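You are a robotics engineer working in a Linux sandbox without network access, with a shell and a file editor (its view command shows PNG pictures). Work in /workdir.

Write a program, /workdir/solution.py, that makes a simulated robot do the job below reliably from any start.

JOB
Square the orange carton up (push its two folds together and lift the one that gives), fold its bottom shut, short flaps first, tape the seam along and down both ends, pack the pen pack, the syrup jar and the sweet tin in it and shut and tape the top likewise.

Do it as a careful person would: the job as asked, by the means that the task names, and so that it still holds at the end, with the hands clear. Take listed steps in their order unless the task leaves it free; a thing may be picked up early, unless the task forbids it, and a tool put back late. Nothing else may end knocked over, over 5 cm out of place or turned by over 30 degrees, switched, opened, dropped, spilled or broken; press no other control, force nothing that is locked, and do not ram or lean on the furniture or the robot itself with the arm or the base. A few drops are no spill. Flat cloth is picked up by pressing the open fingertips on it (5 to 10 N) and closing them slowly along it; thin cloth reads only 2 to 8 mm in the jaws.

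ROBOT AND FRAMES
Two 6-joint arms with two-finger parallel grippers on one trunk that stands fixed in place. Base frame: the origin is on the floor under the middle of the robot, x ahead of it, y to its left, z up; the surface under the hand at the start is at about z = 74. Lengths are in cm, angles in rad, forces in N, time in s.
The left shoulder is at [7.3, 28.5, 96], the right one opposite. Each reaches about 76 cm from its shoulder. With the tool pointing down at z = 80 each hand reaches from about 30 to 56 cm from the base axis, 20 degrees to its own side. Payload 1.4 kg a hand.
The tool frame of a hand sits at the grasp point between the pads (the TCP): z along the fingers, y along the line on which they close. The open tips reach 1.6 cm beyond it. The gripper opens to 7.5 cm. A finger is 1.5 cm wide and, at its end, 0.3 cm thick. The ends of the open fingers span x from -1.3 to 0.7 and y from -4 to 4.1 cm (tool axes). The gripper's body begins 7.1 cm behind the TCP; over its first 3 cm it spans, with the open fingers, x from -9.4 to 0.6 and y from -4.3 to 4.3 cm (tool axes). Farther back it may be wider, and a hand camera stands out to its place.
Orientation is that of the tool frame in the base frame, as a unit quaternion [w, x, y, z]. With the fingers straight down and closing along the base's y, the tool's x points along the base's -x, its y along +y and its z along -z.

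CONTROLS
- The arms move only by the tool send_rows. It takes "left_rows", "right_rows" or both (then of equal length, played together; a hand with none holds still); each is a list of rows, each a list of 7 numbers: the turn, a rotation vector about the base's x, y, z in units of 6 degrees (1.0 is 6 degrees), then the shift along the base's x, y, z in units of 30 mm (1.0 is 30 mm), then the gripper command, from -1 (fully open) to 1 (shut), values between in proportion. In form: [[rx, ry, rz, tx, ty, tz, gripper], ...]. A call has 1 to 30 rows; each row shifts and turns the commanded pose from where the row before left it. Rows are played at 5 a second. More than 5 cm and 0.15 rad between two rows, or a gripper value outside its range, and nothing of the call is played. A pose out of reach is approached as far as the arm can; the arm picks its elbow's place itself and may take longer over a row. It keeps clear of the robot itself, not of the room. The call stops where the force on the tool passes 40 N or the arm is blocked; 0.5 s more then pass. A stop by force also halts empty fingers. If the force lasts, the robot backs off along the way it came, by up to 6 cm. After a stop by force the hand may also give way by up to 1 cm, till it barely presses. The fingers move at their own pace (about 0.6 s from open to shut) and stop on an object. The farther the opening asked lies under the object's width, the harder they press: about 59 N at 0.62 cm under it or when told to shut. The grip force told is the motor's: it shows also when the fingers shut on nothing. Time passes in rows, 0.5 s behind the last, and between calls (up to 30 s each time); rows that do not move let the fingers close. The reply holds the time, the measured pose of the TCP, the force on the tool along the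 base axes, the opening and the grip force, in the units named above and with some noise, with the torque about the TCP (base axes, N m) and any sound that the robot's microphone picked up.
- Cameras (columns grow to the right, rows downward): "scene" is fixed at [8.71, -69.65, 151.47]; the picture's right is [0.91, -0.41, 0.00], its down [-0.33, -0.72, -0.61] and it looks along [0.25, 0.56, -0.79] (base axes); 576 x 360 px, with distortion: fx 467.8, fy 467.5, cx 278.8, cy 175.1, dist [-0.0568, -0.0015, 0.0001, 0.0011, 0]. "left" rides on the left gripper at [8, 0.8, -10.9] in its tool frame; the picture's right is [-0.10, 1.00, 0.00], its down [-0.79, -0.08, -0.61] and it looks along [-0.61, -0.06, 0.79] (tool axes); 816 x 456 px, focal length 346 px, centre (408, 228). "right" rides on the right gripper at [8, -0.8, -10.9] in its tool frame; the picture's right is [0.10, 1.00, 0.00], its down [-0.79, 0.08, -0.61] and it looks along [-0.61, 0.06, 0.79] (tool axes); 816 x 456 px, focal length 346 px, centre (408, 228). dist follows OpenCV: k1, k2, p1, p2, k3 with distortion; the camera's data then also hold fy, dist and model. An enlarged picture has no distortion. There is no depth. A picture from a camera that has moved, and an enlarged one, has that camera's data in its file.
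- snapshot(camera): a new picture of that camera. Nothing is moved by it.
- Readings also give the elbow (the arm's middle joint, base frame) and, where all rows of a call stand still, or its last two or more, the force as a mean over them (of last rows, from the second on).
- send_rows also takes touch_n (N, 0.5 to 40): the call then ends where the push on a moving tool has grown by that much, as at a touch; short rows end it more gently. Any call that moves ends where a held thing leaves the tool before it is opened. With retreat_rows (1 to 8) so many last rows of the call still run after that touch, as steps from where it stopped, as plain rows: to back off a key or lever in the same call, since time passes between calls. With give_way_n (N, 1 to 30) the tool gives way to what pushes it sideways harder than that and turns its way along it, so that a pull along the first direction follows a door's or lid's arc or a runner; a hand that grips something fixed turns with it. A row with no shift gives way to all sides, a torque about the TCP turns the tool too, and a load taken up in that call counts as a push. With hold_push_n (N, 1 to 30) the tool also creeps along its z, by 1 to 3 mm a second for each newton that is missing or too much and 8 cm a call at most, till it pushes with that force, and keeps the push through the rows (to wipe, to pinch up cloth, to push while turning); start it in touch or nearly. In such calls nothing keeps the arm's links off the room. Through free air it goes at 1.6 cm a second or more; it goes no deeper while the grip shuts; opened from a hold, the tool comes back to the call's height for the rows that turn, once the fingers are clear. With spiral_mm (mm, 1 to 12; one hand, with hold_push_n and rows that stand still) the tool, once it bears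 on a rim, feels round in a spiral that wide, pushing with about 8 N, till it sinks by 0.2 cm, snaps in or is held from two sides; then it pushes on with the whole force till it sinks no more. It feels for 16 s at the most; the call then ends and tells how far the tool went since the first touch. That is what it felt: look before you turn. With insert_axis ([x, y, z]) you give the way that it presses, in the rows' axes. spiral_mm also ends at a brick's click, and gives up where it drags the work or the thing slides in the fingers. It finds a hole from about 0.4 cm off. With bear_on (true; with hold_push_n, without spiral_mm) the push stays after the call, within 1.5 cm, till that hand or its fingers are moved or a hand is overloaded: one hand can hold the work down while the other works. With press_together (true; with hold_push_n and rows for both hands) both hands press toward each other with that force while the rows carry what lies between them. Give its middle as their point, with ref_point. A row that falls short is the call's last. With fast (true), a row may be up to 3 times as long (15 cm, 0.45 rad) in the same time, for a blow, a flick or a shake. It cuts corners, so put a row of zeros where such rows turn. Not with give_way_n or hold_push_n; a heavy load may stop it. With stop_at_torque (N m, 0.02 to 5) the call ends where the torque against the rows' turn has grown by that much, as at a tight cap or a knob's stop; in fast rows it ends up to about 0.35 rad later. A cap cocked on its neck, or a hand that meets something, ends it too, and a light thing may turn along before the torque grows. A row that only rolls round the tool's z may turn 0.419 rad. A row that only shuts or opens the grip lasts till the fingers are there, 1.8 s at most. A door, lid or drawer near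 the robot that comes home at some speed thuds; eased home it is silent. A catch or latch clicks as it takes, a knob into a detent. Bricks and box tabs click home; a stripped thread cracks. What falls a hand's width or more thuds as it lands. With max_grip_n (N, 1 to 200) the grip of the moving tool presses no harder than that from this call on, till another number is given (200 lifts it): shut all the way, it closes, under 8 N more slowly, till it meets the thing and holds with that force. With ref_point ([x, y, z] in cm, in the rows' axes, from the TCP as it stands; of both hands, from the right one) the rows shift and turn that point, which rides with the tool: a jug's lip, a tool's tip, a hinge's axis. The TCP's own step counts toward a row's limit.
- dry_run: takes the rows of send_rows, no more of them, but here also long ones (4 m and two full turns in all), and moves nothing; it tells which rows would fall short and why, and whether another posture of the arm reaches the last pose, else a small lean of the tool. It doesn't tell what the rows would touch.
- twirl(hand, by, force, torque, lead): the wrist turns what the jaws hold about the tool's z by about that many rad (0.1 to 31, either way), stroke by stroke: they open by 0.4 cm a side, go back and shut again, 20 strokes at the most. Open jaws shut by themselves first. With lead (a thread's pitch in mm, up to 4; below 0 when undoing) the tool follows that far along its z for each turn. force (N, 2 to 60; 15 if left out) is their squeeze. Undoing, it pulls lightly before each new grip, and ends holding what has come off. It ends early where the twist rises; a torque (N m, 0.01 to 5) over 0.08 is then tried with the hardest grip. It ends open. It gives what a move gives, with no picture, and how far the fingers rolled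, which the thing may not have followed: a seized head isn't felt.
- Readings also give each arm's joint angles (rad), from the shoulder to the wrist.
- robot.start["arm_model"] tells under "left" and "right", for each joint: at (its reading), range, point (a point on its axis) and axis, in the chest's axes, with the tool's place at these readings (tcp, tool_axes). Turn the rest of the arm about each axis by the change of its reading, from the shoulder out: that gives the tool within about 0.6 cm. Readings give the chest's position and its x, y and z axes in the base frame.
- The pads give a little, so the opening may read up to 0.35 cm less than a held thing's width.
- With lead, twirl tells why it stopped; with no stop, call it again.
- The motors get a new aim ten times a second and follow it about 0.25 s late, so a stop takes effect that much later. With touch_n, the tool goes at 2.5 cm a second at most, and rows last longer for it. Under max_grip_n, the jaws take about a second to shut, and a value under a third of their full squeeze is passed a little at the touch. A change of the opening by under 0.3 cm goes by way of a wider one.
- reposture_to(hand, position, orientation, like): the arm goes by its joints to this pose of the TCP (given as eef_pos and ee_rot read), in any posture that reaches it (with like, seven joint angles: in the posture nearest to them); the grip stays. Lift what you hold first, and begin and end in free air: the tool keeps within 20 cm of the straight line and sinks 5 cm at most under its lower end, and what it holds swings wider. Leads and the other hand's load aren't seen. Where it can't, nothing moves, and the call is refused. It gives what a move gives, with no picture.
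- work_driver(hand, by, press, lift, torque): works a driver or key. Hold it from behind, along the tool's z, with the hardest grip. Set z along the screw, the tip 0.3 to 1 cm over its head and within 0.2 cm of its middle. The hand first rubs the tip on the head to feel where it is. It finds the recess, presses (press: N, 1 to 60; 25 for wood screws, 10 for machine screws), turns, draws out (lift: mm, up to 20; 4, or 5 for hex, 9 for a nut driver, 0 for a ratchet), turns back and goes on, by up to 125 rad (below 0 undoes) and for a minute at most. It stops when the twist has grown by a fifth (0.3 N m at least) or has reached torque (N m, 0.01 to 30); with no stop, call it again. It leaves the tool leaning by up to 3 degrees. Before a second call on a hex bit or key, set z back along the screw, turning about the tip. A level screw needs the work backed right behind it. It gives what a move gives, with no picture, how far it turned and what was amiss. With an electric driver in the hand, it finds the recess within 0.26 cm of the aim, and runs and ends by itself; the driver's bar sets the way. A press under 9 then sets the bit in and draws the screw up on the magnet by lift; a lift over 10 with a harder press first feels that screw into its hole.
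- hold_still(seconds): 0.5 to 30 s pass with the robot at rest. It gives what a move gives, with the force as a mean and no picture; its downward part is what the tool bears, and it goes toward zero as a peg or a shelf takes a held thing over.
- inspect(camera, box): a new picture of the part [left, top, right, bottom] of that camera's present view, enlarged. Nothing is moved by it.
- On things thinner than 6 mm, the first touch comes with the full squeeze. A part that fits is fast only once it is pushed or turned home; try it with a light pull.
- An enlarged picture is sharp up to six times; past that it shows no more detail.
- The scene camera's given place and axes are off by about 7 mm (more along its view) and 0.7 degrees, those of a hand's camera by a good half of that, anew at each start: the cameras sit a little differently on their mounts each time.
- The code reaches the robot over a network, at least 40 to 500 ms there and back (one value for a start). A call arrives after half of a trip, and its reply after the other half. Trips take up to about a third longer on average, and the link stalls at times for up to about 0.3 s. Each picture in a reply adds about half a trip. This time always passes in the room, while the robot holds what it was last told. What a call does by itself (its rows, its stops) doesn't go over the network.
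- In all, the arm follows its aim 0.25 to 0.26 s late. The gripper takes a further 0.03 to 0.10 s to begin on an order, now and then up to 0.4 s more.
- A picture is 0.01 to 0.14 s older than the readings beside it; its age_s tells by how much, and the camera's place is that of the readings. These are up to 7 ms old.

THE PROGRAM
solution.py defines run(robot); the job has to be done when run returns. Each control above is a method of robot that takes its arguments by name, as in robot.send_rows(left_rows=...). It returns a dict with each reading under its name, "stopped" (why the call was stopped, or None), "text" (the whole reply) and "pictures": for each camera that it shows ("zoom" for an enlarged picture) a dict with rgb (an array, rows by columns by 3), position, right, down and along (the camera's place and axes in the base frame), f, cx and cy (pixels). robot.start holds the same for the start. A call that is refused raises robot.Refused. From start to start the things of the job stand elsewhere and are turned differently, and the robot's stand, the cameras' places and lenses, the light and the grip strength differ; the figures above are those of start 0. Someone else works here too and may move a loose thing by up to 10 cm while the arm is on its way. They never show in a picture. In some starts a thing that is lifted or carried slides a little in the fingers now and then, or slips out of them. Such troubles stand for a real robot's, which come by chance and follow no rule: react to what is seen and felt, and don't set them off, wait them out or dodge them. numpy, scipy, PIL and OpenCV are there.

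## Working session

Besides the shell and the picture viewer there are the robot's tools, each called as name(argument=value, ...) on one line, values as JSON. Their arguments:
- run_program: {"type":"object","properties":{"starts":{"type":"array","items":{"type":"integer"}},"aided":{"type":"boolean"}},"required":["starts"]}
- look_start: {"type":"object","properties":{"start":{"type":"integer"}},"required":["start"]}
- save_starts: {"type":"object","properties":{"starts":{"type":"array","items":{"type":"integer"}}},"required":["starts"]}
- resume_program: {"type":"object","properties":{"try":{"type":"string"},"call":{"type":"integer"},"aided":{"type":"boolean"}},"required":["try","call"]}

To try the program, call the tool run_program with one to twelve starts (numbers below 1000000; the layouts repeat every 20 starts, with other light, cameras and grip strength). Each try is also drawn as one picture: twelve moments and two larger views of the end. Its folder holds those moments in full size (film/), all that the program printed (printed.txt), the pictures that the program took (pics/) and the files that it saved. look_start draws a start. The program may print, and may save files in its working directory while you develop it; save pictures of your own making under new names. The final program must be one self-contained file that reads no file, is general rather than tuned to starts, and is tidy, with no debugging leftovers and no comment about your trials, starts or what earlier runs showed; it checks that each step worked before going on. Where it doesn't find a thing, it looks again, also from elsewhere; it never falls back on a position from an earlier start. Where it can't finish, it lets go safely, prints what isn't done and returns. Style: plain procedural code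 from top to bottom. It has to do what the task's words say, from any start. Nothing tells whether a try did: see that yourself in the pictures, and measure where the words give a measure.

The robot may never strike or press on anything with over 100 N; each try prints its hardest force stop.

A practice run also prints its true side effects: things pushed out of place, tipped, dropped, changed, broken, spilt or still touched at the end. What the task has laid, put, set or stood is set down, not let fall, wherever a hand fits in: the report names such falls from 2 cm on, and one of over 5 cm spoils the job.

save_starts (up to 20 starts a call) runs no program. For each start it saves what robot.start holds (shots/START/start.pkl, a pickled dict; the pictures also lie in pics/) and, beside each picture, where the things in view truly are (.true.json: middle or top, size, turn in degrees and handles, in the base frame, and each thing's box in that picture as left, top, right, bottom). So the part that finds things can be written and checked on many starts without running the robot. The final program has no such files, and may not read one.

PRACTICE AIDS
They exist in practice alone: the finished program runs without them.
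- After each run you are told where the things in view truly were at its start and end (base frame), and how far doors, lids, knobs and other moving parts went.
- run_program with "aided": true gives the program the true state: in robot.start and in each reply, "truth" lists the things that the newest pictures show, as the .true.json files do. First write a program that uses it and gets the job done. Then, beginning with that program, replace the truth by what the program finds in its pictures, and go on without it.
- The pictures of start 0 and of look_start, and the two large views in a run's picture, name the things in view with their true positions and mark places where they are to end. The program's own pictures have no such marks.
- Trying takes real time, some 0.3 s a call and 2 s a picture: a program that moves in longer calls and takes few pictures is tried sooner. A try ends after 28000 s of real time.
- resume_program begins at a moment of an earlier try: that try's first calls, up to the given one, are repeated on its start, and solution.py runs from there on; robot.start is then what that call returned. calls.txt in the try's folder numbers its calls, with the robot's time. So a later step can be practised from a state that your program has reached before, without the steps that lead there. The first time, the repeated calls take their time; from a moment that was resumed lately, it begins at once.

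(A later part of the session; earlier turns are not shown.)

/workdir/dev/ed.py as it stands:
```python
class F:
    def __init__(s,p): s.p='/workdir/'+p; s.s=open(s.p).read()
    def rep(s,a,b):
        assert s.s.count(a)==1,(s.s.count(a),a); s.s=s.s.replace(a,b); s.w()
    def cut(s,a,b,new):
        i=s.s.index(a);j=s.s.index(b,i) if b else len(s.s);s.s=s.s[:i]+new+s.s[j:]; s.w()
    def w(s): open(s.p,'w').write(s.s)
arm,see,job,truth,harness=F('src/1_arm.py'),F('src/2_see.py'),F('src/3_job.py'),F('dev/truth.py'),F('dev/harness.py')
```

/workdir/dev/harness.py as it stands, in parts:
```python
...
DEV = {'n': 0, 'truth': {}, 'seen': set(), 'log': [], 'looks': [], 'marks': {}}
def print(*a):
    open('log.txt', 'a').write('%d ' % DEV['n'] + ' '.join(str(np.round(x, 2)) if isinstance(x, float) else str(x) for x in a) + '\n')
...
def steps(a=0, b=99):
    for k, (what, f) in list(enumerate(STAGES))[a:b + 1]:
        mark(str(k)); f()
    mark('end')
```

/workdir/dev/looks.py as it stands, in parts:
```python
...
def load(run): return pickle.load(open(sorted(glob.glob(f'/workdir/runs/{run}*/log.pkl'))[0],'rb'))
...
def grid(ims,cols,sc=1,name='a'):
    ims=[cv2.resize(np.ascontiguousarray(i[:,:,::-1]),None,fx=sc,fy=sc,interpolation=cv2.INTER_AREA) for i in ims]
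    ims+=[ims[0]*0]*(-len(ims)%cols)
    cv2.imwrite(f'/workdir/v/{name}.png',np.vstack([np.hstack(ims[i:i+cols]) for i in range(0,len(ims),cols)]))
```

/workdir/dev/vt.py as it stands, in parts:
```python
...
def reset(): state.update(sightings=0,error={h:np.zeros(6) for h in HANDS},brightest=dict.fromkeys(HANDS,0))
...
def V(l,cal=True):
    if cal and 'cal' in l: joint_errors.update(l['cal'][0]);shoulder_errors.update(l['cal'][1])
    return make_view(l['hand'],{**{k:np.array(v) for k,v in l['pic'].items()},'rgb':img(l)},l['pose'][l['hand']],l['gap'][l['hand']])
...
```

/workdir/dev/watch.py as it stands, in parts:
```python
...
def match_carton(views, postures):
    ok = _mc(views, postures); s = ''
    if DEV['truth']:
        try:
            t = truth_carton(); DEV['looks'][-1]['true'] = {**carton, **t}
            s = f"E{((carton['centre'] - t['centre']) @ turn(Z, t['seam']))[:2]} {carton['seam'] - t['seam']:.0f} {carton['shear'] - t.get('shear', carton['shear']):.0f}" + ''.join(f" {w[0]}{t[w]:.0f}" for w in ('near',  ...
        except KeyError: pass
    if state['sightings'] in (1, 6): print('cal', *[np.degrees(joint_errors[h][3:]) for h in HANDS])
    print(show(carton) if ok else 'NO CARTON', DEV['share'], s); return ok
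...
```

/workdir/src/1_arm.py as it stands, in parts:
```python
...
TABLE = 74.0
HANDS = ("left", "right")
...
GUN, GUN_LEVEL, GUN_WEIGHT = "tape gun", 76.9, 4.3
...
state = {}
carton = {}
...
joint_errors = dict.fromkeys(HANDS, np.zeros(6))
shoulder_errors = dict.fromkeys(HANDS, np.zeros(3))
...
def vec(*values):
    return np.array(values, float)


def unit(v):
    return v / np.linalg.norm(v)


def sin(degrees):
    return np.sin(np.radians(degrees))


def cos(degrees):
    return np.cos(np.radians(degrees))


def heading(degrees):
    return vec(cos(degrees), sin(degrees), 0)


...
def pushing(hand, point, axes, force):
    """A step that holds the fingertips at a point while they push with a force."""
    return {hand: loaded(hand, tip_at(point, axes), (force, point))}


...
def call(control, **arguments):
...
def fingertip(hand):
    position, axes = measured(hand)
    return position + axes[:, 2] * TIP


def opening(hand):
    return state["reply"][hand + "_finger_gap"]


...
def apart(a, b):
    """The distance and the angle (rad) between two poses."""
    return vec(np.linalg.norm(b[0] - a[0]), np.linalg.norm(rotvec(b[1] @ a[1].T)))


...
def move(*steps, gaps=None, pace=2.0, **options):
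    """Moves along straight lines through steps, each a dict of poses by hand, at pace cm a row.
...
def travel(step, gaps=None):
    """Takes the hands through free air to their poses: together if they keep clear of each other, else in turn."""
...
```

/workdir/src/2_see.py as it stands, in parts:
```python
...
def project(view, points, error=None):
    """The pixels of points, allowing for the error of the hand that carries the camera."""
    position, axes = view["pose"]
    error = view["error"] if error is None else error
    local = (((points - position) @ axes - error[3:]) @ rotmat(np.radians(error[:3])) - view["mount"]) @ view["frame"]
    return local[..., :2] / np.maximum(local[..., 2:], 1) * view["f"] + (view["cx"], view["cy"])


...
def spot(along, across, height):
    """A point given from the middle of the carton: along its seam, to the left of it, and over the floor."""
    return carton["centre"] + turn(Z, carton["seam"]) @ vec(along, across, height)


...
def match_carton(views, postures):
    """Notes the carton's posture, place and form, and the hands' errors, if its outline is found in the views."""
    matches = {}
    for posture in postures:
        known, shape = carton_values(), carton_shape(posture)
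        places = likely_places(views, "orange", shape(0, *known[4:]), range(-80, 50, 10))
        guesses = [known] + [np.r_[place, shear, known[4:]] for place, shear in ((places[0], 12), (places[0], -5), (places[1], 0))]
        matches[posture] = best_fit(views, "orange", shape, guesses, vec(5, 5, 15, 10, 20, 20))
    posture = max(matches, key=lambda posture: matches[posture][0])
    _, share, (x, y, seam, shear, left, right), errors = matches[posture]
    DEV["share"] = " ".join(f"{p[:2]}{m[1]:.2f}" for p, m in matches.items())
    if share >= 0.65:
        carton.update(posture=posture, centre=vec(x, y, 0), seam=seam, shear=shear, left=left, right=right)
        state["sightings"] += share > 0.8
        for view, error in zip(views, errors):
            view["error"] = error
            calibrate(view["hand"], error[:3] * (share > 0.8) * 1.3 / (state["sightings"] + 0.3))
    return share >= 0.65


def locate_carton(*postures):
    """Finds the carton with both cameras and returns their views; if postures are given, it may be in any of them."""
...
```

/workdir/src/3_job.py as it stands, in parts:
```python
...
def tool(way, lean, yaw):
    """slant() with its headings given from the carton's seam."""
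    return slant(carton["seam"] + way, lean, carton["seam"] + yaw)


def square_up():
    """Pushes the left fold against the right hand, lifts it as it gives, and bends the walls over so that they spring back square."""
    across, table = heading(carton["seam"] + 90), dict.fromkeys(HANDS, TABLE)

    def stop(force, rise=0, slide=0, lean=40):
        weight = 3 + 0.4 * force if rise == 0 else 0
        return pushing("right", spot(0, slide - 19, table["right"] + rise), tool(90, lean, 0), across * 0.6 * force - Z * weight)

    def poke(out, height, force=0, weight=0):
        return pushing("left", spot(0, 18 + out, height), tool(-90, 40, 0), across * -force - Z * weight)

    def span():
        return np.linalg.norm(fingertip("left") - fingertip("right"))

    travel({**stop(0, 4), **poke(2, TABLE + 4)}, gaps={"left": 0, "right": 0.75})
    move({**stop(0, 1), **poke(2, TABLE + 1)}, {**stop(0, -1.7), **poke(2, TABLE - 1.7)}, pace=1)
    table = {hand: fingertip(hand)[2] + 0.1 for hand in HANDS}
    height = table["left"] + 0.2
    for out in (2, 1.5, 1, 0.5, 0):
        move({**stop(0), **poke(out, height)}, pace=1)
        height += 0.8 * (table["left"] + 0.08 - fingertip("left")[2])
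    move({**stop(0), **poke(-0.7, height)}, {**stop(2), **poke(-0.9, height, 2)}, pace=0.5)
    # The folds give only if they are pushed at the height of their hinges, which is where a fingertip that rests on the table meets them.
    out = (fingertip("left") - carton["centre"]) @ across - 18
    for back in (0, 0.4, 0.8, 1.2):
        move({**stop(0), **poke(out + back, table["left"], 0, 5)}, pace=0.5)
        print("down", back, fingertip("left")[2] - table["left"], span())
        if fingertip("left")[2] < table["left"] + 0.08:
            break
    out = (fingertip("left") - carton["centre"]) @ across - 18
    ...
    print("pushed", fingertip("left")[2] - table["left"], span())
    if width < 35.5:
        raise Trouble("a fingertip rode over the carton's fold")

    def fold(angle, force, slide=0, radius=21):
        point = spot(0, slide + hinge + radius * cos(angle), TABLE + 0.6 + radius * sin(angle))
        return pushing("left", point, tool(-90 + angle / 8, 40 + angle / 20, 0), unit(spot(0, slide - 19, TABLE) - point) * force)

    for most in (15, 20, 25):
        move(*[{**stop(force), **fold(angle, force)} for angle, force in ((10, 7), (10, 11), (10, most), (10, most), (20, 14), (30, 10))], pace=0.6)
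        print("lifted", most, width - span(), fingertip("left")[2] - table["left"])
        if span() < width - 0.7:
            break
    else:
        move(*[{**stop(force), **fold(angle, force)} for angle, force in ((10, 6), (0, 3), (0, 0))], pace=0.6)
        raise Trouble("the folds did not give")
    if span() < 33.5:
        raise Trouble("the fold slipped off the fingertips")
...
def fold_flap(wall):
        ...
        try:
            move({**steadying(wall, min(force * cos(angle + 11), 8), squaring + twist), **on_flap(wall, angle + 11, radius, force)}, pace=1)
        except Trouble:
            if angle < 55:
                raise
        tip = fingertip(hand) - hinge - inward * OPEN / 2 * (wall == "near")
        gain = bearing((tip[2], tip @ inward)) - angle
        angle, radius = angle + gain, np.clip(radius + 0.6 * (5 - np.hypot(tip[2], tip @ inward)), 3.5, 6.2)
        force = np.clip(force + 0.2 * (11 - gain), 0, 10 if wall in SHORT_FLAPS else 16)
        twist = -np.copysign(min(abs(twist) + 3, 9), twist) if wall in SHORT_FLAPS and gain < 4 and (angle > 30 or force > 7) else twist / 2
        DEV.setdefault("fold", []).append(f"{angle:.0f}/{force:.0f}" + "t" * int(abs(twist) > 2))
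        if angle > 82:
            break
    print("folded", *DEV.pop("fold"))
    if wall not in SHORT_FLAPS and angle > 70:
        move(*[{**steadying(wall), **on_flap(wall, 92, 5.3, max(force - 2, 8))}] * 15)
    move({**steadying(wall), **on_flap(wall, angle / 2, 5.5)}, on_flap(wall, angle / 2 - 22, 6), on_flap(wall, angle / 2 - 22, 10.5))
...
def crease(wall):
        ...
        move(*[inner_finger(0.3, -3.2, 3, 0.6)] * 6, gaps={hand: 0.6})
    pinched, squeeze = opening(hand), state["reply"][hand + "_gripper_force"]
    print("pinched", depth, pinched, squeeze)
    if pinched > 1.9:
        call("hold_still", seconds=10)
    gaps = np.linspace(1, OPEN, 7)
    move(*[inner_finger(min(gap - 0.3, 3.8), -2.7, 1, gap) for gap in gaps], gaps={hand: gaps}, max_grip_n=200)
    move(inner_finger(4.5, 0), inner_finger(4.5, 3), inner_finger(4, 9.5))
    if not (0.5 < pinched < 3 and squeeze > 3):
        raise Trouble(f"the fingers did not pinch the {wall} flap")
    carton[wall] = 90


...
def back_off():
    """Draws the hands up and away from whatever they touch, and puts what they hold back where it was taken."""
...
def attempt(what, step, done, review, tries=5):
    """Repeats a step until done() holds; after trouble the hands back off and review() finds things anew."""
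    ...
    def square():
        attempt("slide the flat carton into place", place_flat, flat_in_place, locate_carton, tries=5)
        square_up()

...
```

```bash
cd /workdir && cat > /tmp/e.py <<'E'
from ed import *
job.rep("if not (0.5 < pinched < 3 and squeeze > 3):","if not (0.5 if squeeze > 3 else 0.8) < pinched < 3:")
job.rep("0.2 * (11 - gain)","0.22 * (9.5 - gain)")
E
./py /tmp/e.py; cat > dev/exp_sq.py <<'E'
def trial(gap=.75,rl=40,ll=40,wt=.4,ang=4,lg=0):
    across, table = heading(carton["seam"] + 90), dict.fromkeys(HANDS, TABLE)
    def stop(force, rise=0):
        weight = 3 + wt * force if rise == 0 else 0
        return pushing("right", spot(0, -19.2, table["right"] + rise), tool(90, rl, 0), across * 0.6 * force - Z * weight)
    def poke(out, height, force=0, weight=0):
        return pushing("left", spot(0, 18 + out, height), tool(-90, ll, 0), across * -force - Z * weight)
    def span(): return np.linalg.norm(fingertip("left") - fingertip("right"))
    travel({**stop(0, 4), **poke(2, TABLE + 4)}, gaps={"left": lg, "right": gap})
    move({**stop(0, 1), **poke(2, TABLE + 1)}, {**stop(0, -1.7), **poke(2, TABLE - 1.7)}, pace=1)
    table = {hand: fingertip(hand)[2] + 0.1 for hand in HANDS}
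    height = table["left"] + 0.2
    for out in (2, 1.5, 1, 0.5, 0):
        move({**stop(0), **poke(out, height)}, pace=1)
        height += 0.8 * (table["left"] + 0.08 - fingertip("left")[2])
    move({**stop(0), **poke(-0.9, height)}, {**stop(2), **poke(-1.1, height, 2)}, pace=0.5)
    out = (fingertip("left") - carton["centre"]) @ across - 18
    for back in (0, 0.4, 0.8, 1.2):
        move({**stop(0), **poke(out + back, table["left"], 0, 5)}, pace=0.5)
        if fingertip("left")[2] < table["left"] + 0.08: break
    out = (fingertip("left") - carton["centre"]) @ across - 18
    move(*[{**stop(force), **poke(out, table["left"], force, weight)} for force, weight in ((3, 2), (6, 1))], pace=0.5)
    hinge, width,p = (fingertip("left") - carton["centre"]) @ across - 21, span(),fingertip("left")[2] - table["left"]
    def fold(angle, force):
        point = spot(0, hinge + 21 * cos(angle), TABLE + 0.6 + 21 * sin(angle))
        return pushing("left", point, tool(-90, ll, 0), unit(spot(0, - 19, TABLE) - point) * force)
    o=[]
    for f in (7,10,13,16,19):
        move({**stop(f), **fold(ang, f)},pace=.6); call('snapshot',camera='scene'); w=DEV['truth']['left wall']['now']; o.append('%d:%.0f'%(f,w))
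        if w>4: break
    print('TRIAL',gap,rl,ll,wt,lg,'|',p,width,opening('right'),*o)
    move(*[{**stop(force), **fold(angle, force)} for angle, force in ((ang, 6), (0, 3), (0, 0))], pace=0.6)
    move({**stop(0,1),**poke(1,TABLE+1)},{**stop(0,4),**poke(2,TABLE+4)})
def experiment():
    steps(0,1)
    for k in (dict(),dict(gap=1.15),dict(gap=.4),dict(gap=0),dict(gap=1.6),dict(rl=50),dict(rl=30),dict(ll=30),dict(ll=50),dict(ll=20),dict(gap=0,rl=25,ll=25),dict()):
        locate_carton();attempt("slide", place_flat, flat_in_place, locate_carton, tries=5)
        try: trial(**k)
        except Trouble as t: print('Trouble',t); back_off()
E
./mk < dev/exp_sq.py
```

```text
(no output)
```

run_program(starts=[44,46], aided=true)

```text
start 44: the program ran to its end; ended at 543 s after 330 calls; force stops 0; side effects: none; picture: runs/082_start44/film.png
truly, at the start (base frame, cm): pen pack middle [37.7, 11.9, 75.1], turned -137.0 degrees; orange carton inside top [34.1, -8.8, 81.8], turned -95.0 degrees; syrup jar middle [63.6, 18.1, 75.9], turned -62.0 degrees; sweet tin middle [55.0, 23.4, 75.4], turned 67.0 degrees; orange carton front bottom flap middle [29.7, -8.5, 74.2], turned to 0.0 degrees (shut 90.0, open 0.0); orange carton left bottom flap middle [30.3, -5.5, 74.8], turned to 0.0 degrees (shut 90.0, open 0.0); orange carton back bottom flap middle [28.4, -23.4, 75.1], turned to 0.0 degrees (shut 90.0, open 0.0); orange carton left wall middle [39.3, -6.2, 74.8], turned to 2.0 degrees (shut 90.0, open 0.0); orange carton back wall middle [37.8, -24.2, 75.1], turned to 178.0 degrees (shut 90.0, open 0.0); orange carton right bottom flap middle [28.6, -26.4, 74.4], turned to -0.0 degrees (shut 90.0, open 0.0); orange carton right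 wall middle [37.5, -27.2, 74.4], turned to 2.0 degrees (shut 90.0, open 0.0); orange carton left top flap middle [48.2, -7.0, 74.8], turned to 0.0 degrees (shut 90.0, open 0.0); orange carton front top flap middle [48.4, -10.0, 74.2], turned to 0.0 degrees (shut 90.0, open 0.0); orange carton back top flap middle [47.1, -25.0, 75.1], turned to 0.0 degrees (shut 90.0, open 0.0); orange carton right top flap middle [46.5, -27.9, 74.4], turned to -0.0 degrees (shut 90.0, open 0.0); leaflet middle [70.4, -11.5, 87.3], turned -79.0 degrees
truly, at the end (base frame, cm): orange carton middle [37.6, -5.3, 74.2], turned -88.0 degrees; pen pack middle [35.7, 21.2, 75.1], turned -136.0 degrees; orange carton inside top [32.6, -5.4, 81.8], turned -88.0 degrees; syrup jar middle [46.8, 24.1, 75.9], turned -62.0 degrees; sweet tin middle [55.0, 23.4, 75.4], turned 67.0 degrees; orange carton right wall middle [38.2, -23.3, 74.4], turned to 2.0 degrees (shut 90.0, open 0.0); orange carton left wall middle [37.5, -2.2, 74.8], turned to 2.0 degrees (shut 90.0, open 0.0); orange carton back wall middle [38.1, -20.2, 75.1], turned to 178.0 degrees (shut 90.0, open 0.0); orange carton right bottom flap middle [29.2, -23.6, 74.5], turned to 0.4 degrees (shut 90.0, open 0.0); orange carton right top flap middle [47.2, -22.9, 74.4], turned to -0.0 degrees (shut 90.0, open 0.0); orange carton left bottom flap middle [28.5, -2.6, 74.8], turned to -0.1 degrees (shut 90.0, open 0.0); orange carton left top flap middle [46.4, -1.9, 74.8], turned to 0.0 degrees (shut 90.0, open 0.0); orange carton back bottom flap middle [28.7, -20.6, 75.1], turned to 0.0 degrees (shut 90.0, open 0.0); orange carton back top flap middle [47.5, -19.9, 75.1], turned to 0.0 degrees (shut 90.0, open 0.0); orange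 carton front bottom flap middle [28.2, -5.6, 74.2], turned to 0.4 degrees (shut 90.0, open 0.0); orange carton front top flap middle [46.9, -4.9, 74.2], turned to 0.0 degrees (shut 90.0, open 0.0)
truly, parts that move: orange carton front bottom flap turns from 90 (shut) to 0 (open) degrees: 0 at the start, 0 to 0.5 on the way, 0.4 at the end; orange carton left bottom flap turns from 90 (shut) to 0 (open) degrees: 0 at the start, -0.1 to 0 on the way, -0.1 at the end; orange carton back bottom flap turns from 90 (shut) to 0 (open) degrees: 0 at the start, 0 to 0 on the way, 0 at the end; orange carton left wall turns from 90 (shut) to 0 (open) degrees: 2 at the start, 2 to 7.5 on the way, 2 at the end; orange carton back wall turns from 90 (shut) to 0 (open) degrees: 178 at the start, 172.5 to 178 on the way, 178 at the end; orange carton right bottom flap turns from 90 (shut) to 0 (open) degrees: -0 at the start, -0 to 0.4 on the way, 0.4 at the end; orange carton right wall turns from 90 (shut) to 0 (open) degrees: 2 at the start, 2 to 7.5 on the way, 2 at the end; orange carton left top flap turns from 90 (shut) to 0 (open) degrees: 0 at the start, 0 to 0 on the way, 0 at the end

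start 46: the program ran to its end; ended at 523 s after 359 calls; force stops 0; side effects: none; picture: runs/082_start46/film.png
truly, at the start (base frame, cm): orange carton middle [42.8, -22.3, 74.2], turned -102.0 degrees; pen pack middle [59.3, 13.6, 75.1], turned -83.0 degrees; orange carton inside top [37.9, -21.3, 81.8], turned -102.0 degrees; syrup jar middle [34.2, 9.0, 75.9], turned 12.0 degrees; sweet tin middle [57.2, -6.3, 75.4], turned -74.0 degrees; orange carton back bottom flap middle [30.4, -35.0, 75.1], turned to 0.0 degrees (shut 90.0, open 0.0); orange carton front bottom flap middle [33.6, -20.3, 74.2], turned to 0.0 degrees (shut 90.0, open 0.0); orange carton right bottom flap middle [30.1, -38.0, 74.4], turned to -0.0 degrees (shut 90.0, open 0.0); orange carton back wall middle [39.5, -37.0, 75.1], turned to 178.0 degrees (shut 90.0, open 0.0); orange carton left bottom flap middle [34.6, -17.5, 74.8], turned to 0.0 degrees (shut 90.0, open 0.0); orange carton right wall middle [38.9, -39.9, 74.4], turned to 2.0 degrees (shut 90.0, open 0.0); orange carton left wall middle [43.4, -19.4, 74.8], turned to 2.0 degrees (shut 90.0, open 0.0); orange carton back top flap middle [48.7, -39.0, 75.1], turned to 0.0 degrees (shut 90.0, open 0.0); orange carton front top flap middle [51.9, -24.4, 74.2], turned to 0.0 degrees (shut 90.0, open 0.0); orange carton left top flap middle [52.2, -21.3, 74.8], turned to 0.0 degrees (shut 90.0, open 0.0); red tape gun middle [53.7, -62.3, 76.9], turned 29.0 degrees
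truly, at the end (base frame, cm): orange carton middle [37.6, -5.4, 74.2], turned -91.0 degrees; pen pack middle [42.3, 20.5, 75.1], turned -2.0 degrees; orange carton inside top [32.6, -5.3, 81.8], turned -91.0 degrees; syrup jar middle [30.0, 20.6, 75.9], turned 26.0 degrees; sweet tin middle [57.2, 20.8, 75.4], turned -49.0 degrees; orange carton right wall middle [37.1, -23.4, 74.4], turned to 2.0 degrees (shut 90.0, open 0.0); orange carton back wall middle [37.2, -20.4, 75.1], turned to 178.0 degrees (shut 90.0, open 0.0); orange carton left wall middle [37.6, -2.4, 74.8], turned to 2.0 degrees (shut 90.0, open 0.0); orange carton back top flap middle [46.6, -20.6, 75.1], turned to 0.1 degrees (shut 90.0, open 0.0); orange carton left top flap middle [46.6, -2.6, 74.8], turned to 0.1 degrees (shut 90.0, open 0.0); orange carton left bottom flap middle [28.6, -2.1, 74.8], turned to 0.1 degrees (shut 90.0, open 0.0); orange carton back bottom flap middle [27.8, -20.1, 75.1], turned to 0.1 degrees (shut 90.0, open 0.0); orange carton front top flap middle [46.9, -5.6, 74.2], turned to 0.0 degrees (shut 90.0, open 0.0); orange carton front bottom flap middle [28.2, -5.1, 74.2], turned to 0.1 degrees (shut 90.0, open 0.0); red tape gun middle [53.7, -62.3, 76.9], turned 29.0 degrees; leaflet middle [82.2, -31.7, 87.3], turned -91.0 degrees
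truly, parts that move: orange carton back bottom flap turns from 90 (shut) to 0 (open) degrees: 0 at the start, 0 to 0.1 on the way, 0.1 at the end; orange carton front bottom flap turns from 90 (shut) to 0 (open) degrees: 0 at the start, 0 to 0.1 on the way, 0.1 at the end; orange carton right bottom flap turns from 90 (shut) to 0 (open) degrees: -0 at the start, -0 to 0.1 on the way, 0.1 at the end; orange carton back wall turns from 90 (shut) to 0 (open) degrees: 178 at the start, 172.7 to 178 on the way, 178 at the end; orange carton left bottom flap turns from 90 (shut) to 0 (open) degrees: 0 at the start, 0 to 0.1 on the way, 0.1 at the end; orange carton right wall turns from 90 (shut) to 0 (open) degrees: 2 at the start, 2 to 7.2 on the way, 2 at the end; orange carton left wall turns from 90 (shut) to 0 (open) degrees: 2 at the start, 2 to 7.2 on the way, 2 at the end; orange carton back top flap turns from 90 (shut) to 0 (open) degrees: 0 at the start, 0 to 0.1 on the way, 0.1 at the end
```

```bash
cd /workdir; for s in 44 46; do grep -hE "TRIAL|Trouble|EXC" runs/082_start$s/log.txt | cut -c1-150; echo; done; grep -h " fla " runs/082_start44/log.txt | tail -3
```

```text
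17 Trouble while trying to move the goods aside: the fingers missed the pen pack.
65 TRIAL 0.75 40 40 0.4 0 | 0.29 36.01 0.64 7:2 10:2 13:5
90 TRIAL 1.15 40 40 0.4 0 | 0.16 36.06 1.18 7:2 10:2 13:2 16:2 19:8
111 TRIAL 0.4 40 40 0.4 0 | 0.17 35.94 0.32 7:2 10:2 13:4
136 TRIAL 0 40 40 0.4 0 | 0.14 35.55 0.0 7:2 10:2 13:2 16:2 19:2
161 TRIAL 1.6 40 40 0.4 0 | 0.58 34.85 1.68 7:2 10:2 13:2 16:2 19:2
188 TRIAL 0.75 50 40 0.4 0 | 0.28 36.03 0.63 7:2 10:2 13:6
213 TRIAL 0.75 30 40 0.4 0 | 0.23 36.06 0.53 7:2 10:2 13:2 16:2 19:6
236 TRIAL 0.75 40 30 0.4 0 | 0.13 36.07 0.55 7:2 10:2 13:3 16:5
257 TRIAL 0.75 40 50 0.4 0 | 0.13 36.03 0.62 7:2 10:2 13:6
280 TRIAL 0.75 40 20 0.4 0 | 0.1 36.14 0.57 7:2 10:2 13:2 16:5
307 TRIAL 0 25 25 0.4 0 | 0.14 35.65 0.0 7:2 10:2 13:2 16:2 19:2
328 TRIAL 0.75 40 40 0.4 0 | 0.14 36.09 0.5 7:2 10:2 13:5

72 TRIAL 0.75 40 40 0.4 0 | 0.12 35.89 0.63 7:2 10:2 13:6
97 TRIAL 1.15 40 40 0.4 0 | 0.19 36.0 1.14 7:2 10:2 13:2 16:2 19:2
118 TRIAL 0.4 40 40 0.4 0 | 0.29 35.76 0.33 7:2 10:2 13:5
149 TRIAL 0 40 40 0.4 0 | 0.38 35.4 0.0 7:2 10:2 13:2 16:2 19:2
174 TRIAL 1.6 40 40 0.4 0 | 0.87 34.93 1.59 7:2 10:2 13:2 16:2 19:7
203 TRIAL 0.75 50 40 0.4 0 | 0.26 35.81 0.54 7:2 10:2 13:3 16:7
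224 TRIAL 0.75 30 40 0.4 0 | 0.31 35.93 0.66 7:2 10:2 13:5
253 TRIAL 0.75 40 30 0.4 0 | 0.32 35.83 0.48 7:2 10:2 13:4 16:7
278 TRIAL 0.75 40 50 0.4 0 | 0.47 35.94 0.75 7:2 10:2 13:2 16:2 19:2
301 TRIAL 0.75 40 20 0.4 0 | 0.23 35.89 0.63 7:2 10:2 13:2 16:7
332 TRIAL 0 25 25 0.4 0 | 0.42 35.46 0.0 7:2 10:2 13:2 16:2 19:2
357 TRIAL 0.75 40 40 0.4 0 | 0.55 35.94 0.72 7:2 10:2 13:2 16:2 19:2

262 fla [ 37.7 -10.7] se3 fl0.98 E[-0.2  0.9] 2 0
285 fla [ 37.7 -10.9] se3 fl0.98 E[-0.2  0.9] 1 0
312 fla [ 37.7 -11.5] se3 fl0.98 E[-0.3  0.9] 1 0
```

```bash
cd /workdir && cat > /tmp/e.py <<'E'
from ed import *
see.rep('''        state["sightings"] += share > 0.8
''','''        state["sightings"] = 1 if posture == "flat" else state["sightings"] + 1
''')
job.rep('spot(0, slide - 19, table["right"] + rise)','spot(0, slide - 19.25, table["right"] + rise)')
job.rep('gaps={"left": 0, "right": 0.75})','gaps={"left": 0, "right": notch})')
job.rep('''def square_up():
    """Pushes the left fold against the right hand, lifts it as it gives, and bends the walls over so that they spring back square."""''','''def square_up(notch):
    """Pushes the left fold against the right hand, lifts it as it gives, and bends the walls over so that they spring back square.

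    The right fold sits between two fingertips that are notch apart.
    """''')
job.rep("poke(-0.7, height)}, {**stop(2), **poke(-0.9, height, 2)}","poke(-0.9, height)}, {**stop(2), **poke(-1.1, height, 2)}")
job.rep("for most in (15, 20, 25):","for most in (16, 21):")
job.rep("((10, 7), (10, 11), (10, most), (10, most), (20, 14), (30, 10))","((4, 7), (4, 12), (5, most), (10, most), (20, 14), (30, 10))")
job.rep("        square_up()\n\n    locate_carton()\n    attempt(\"square the carton up\", square, lambda: carton[\"posture\"] == \"tube\", lambda: locate_carton(\"flat\", \"tube\"))",
 "        square_up(next(notches))\n\n    notches = itertools.cycle((0.65, 0.45, 0.8))\n    locate_carton()\n    attempt(\"square the carton up\", square, lambda: carton[\"posture\"] == \"tube\", lambda: locate_carton(\"flat\", \"tube\"), tries=9)")
E
./py /tmp/e.py; sed -i "s/state\['sightings'\] in (1, 6)/state['sightings'] == 4/" dev/watch.py; echo "def experiment(): steps()" | ./mk; cat > /tmp/t.py <<'E'
from vt import *
ims=[]
for r,ns,name in (('081_start53',(827,829,833),GUN),('079_start51',None,'sweet tin')):
    reset();L=load(r)['looks']
    for h in HANDS: joint_errors[h]=np.zeros(6);shoulder_errors[h]=np.zeros(3)
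    S=[l for l in L if (l['n'] in ns if ns else l['hand']=='left' and name in l['seen'] and l['truth'][name]['centre'][2]>76.3)]
    print([l['n'] for l in S][:10],S[0]['truth'][name])
    for l in S[:3]:
        v=V(l);c=project(v,vec(*l['truth'][name]['centre']));w=220 if ns else 100
        ims.append(cv2.resize(cv2.getRectSubPix(v['rgb'],(w,w),tuple(map(float,c))),(330,330))[::-1,::-1])
grid(ims,3)
E
./py /tmp/t.py; grep -n "tin\|EXC" runs/079_start51/log.txt | cut -c1-100 | head -20
```

```text
[827, 829, 833] {'name': 'red tape gun', 'centre': [49.3, -42.4, 78.9], 'size': [30.7, 12.5, 5.8], 'yaw': 138.0, 'tilt': 90, 'foot_top_z': [67.6, 90.3], 'handles': [[56.2, -48.7, 77.2]]}
[48, 50, 52, 58, 77, 96, 104, 109, 126, 131] {'name': 'sweet tin', 'centre': [54.7, 20.2, 76.6], 'size': [5.2, 5.2, 2.8], 'yaw': -105.0, 'tilt': 86, 'foot_top_z': [72.9, 80.3]}
5:5 tin NOT .00 
8:7 tin 55,9 .89 E1.3
14:29 tin 56,9 .64 E0.6
15:31 tin 56,9 .72 E0.5
16:34 grip sweet tin 5.04
22:48 tin 55,20 .85 E0.4
195:998 EXC Defeat('several tries to tape the seam failed') ['experiment:1598', 'steps:1575', 'tape_
```

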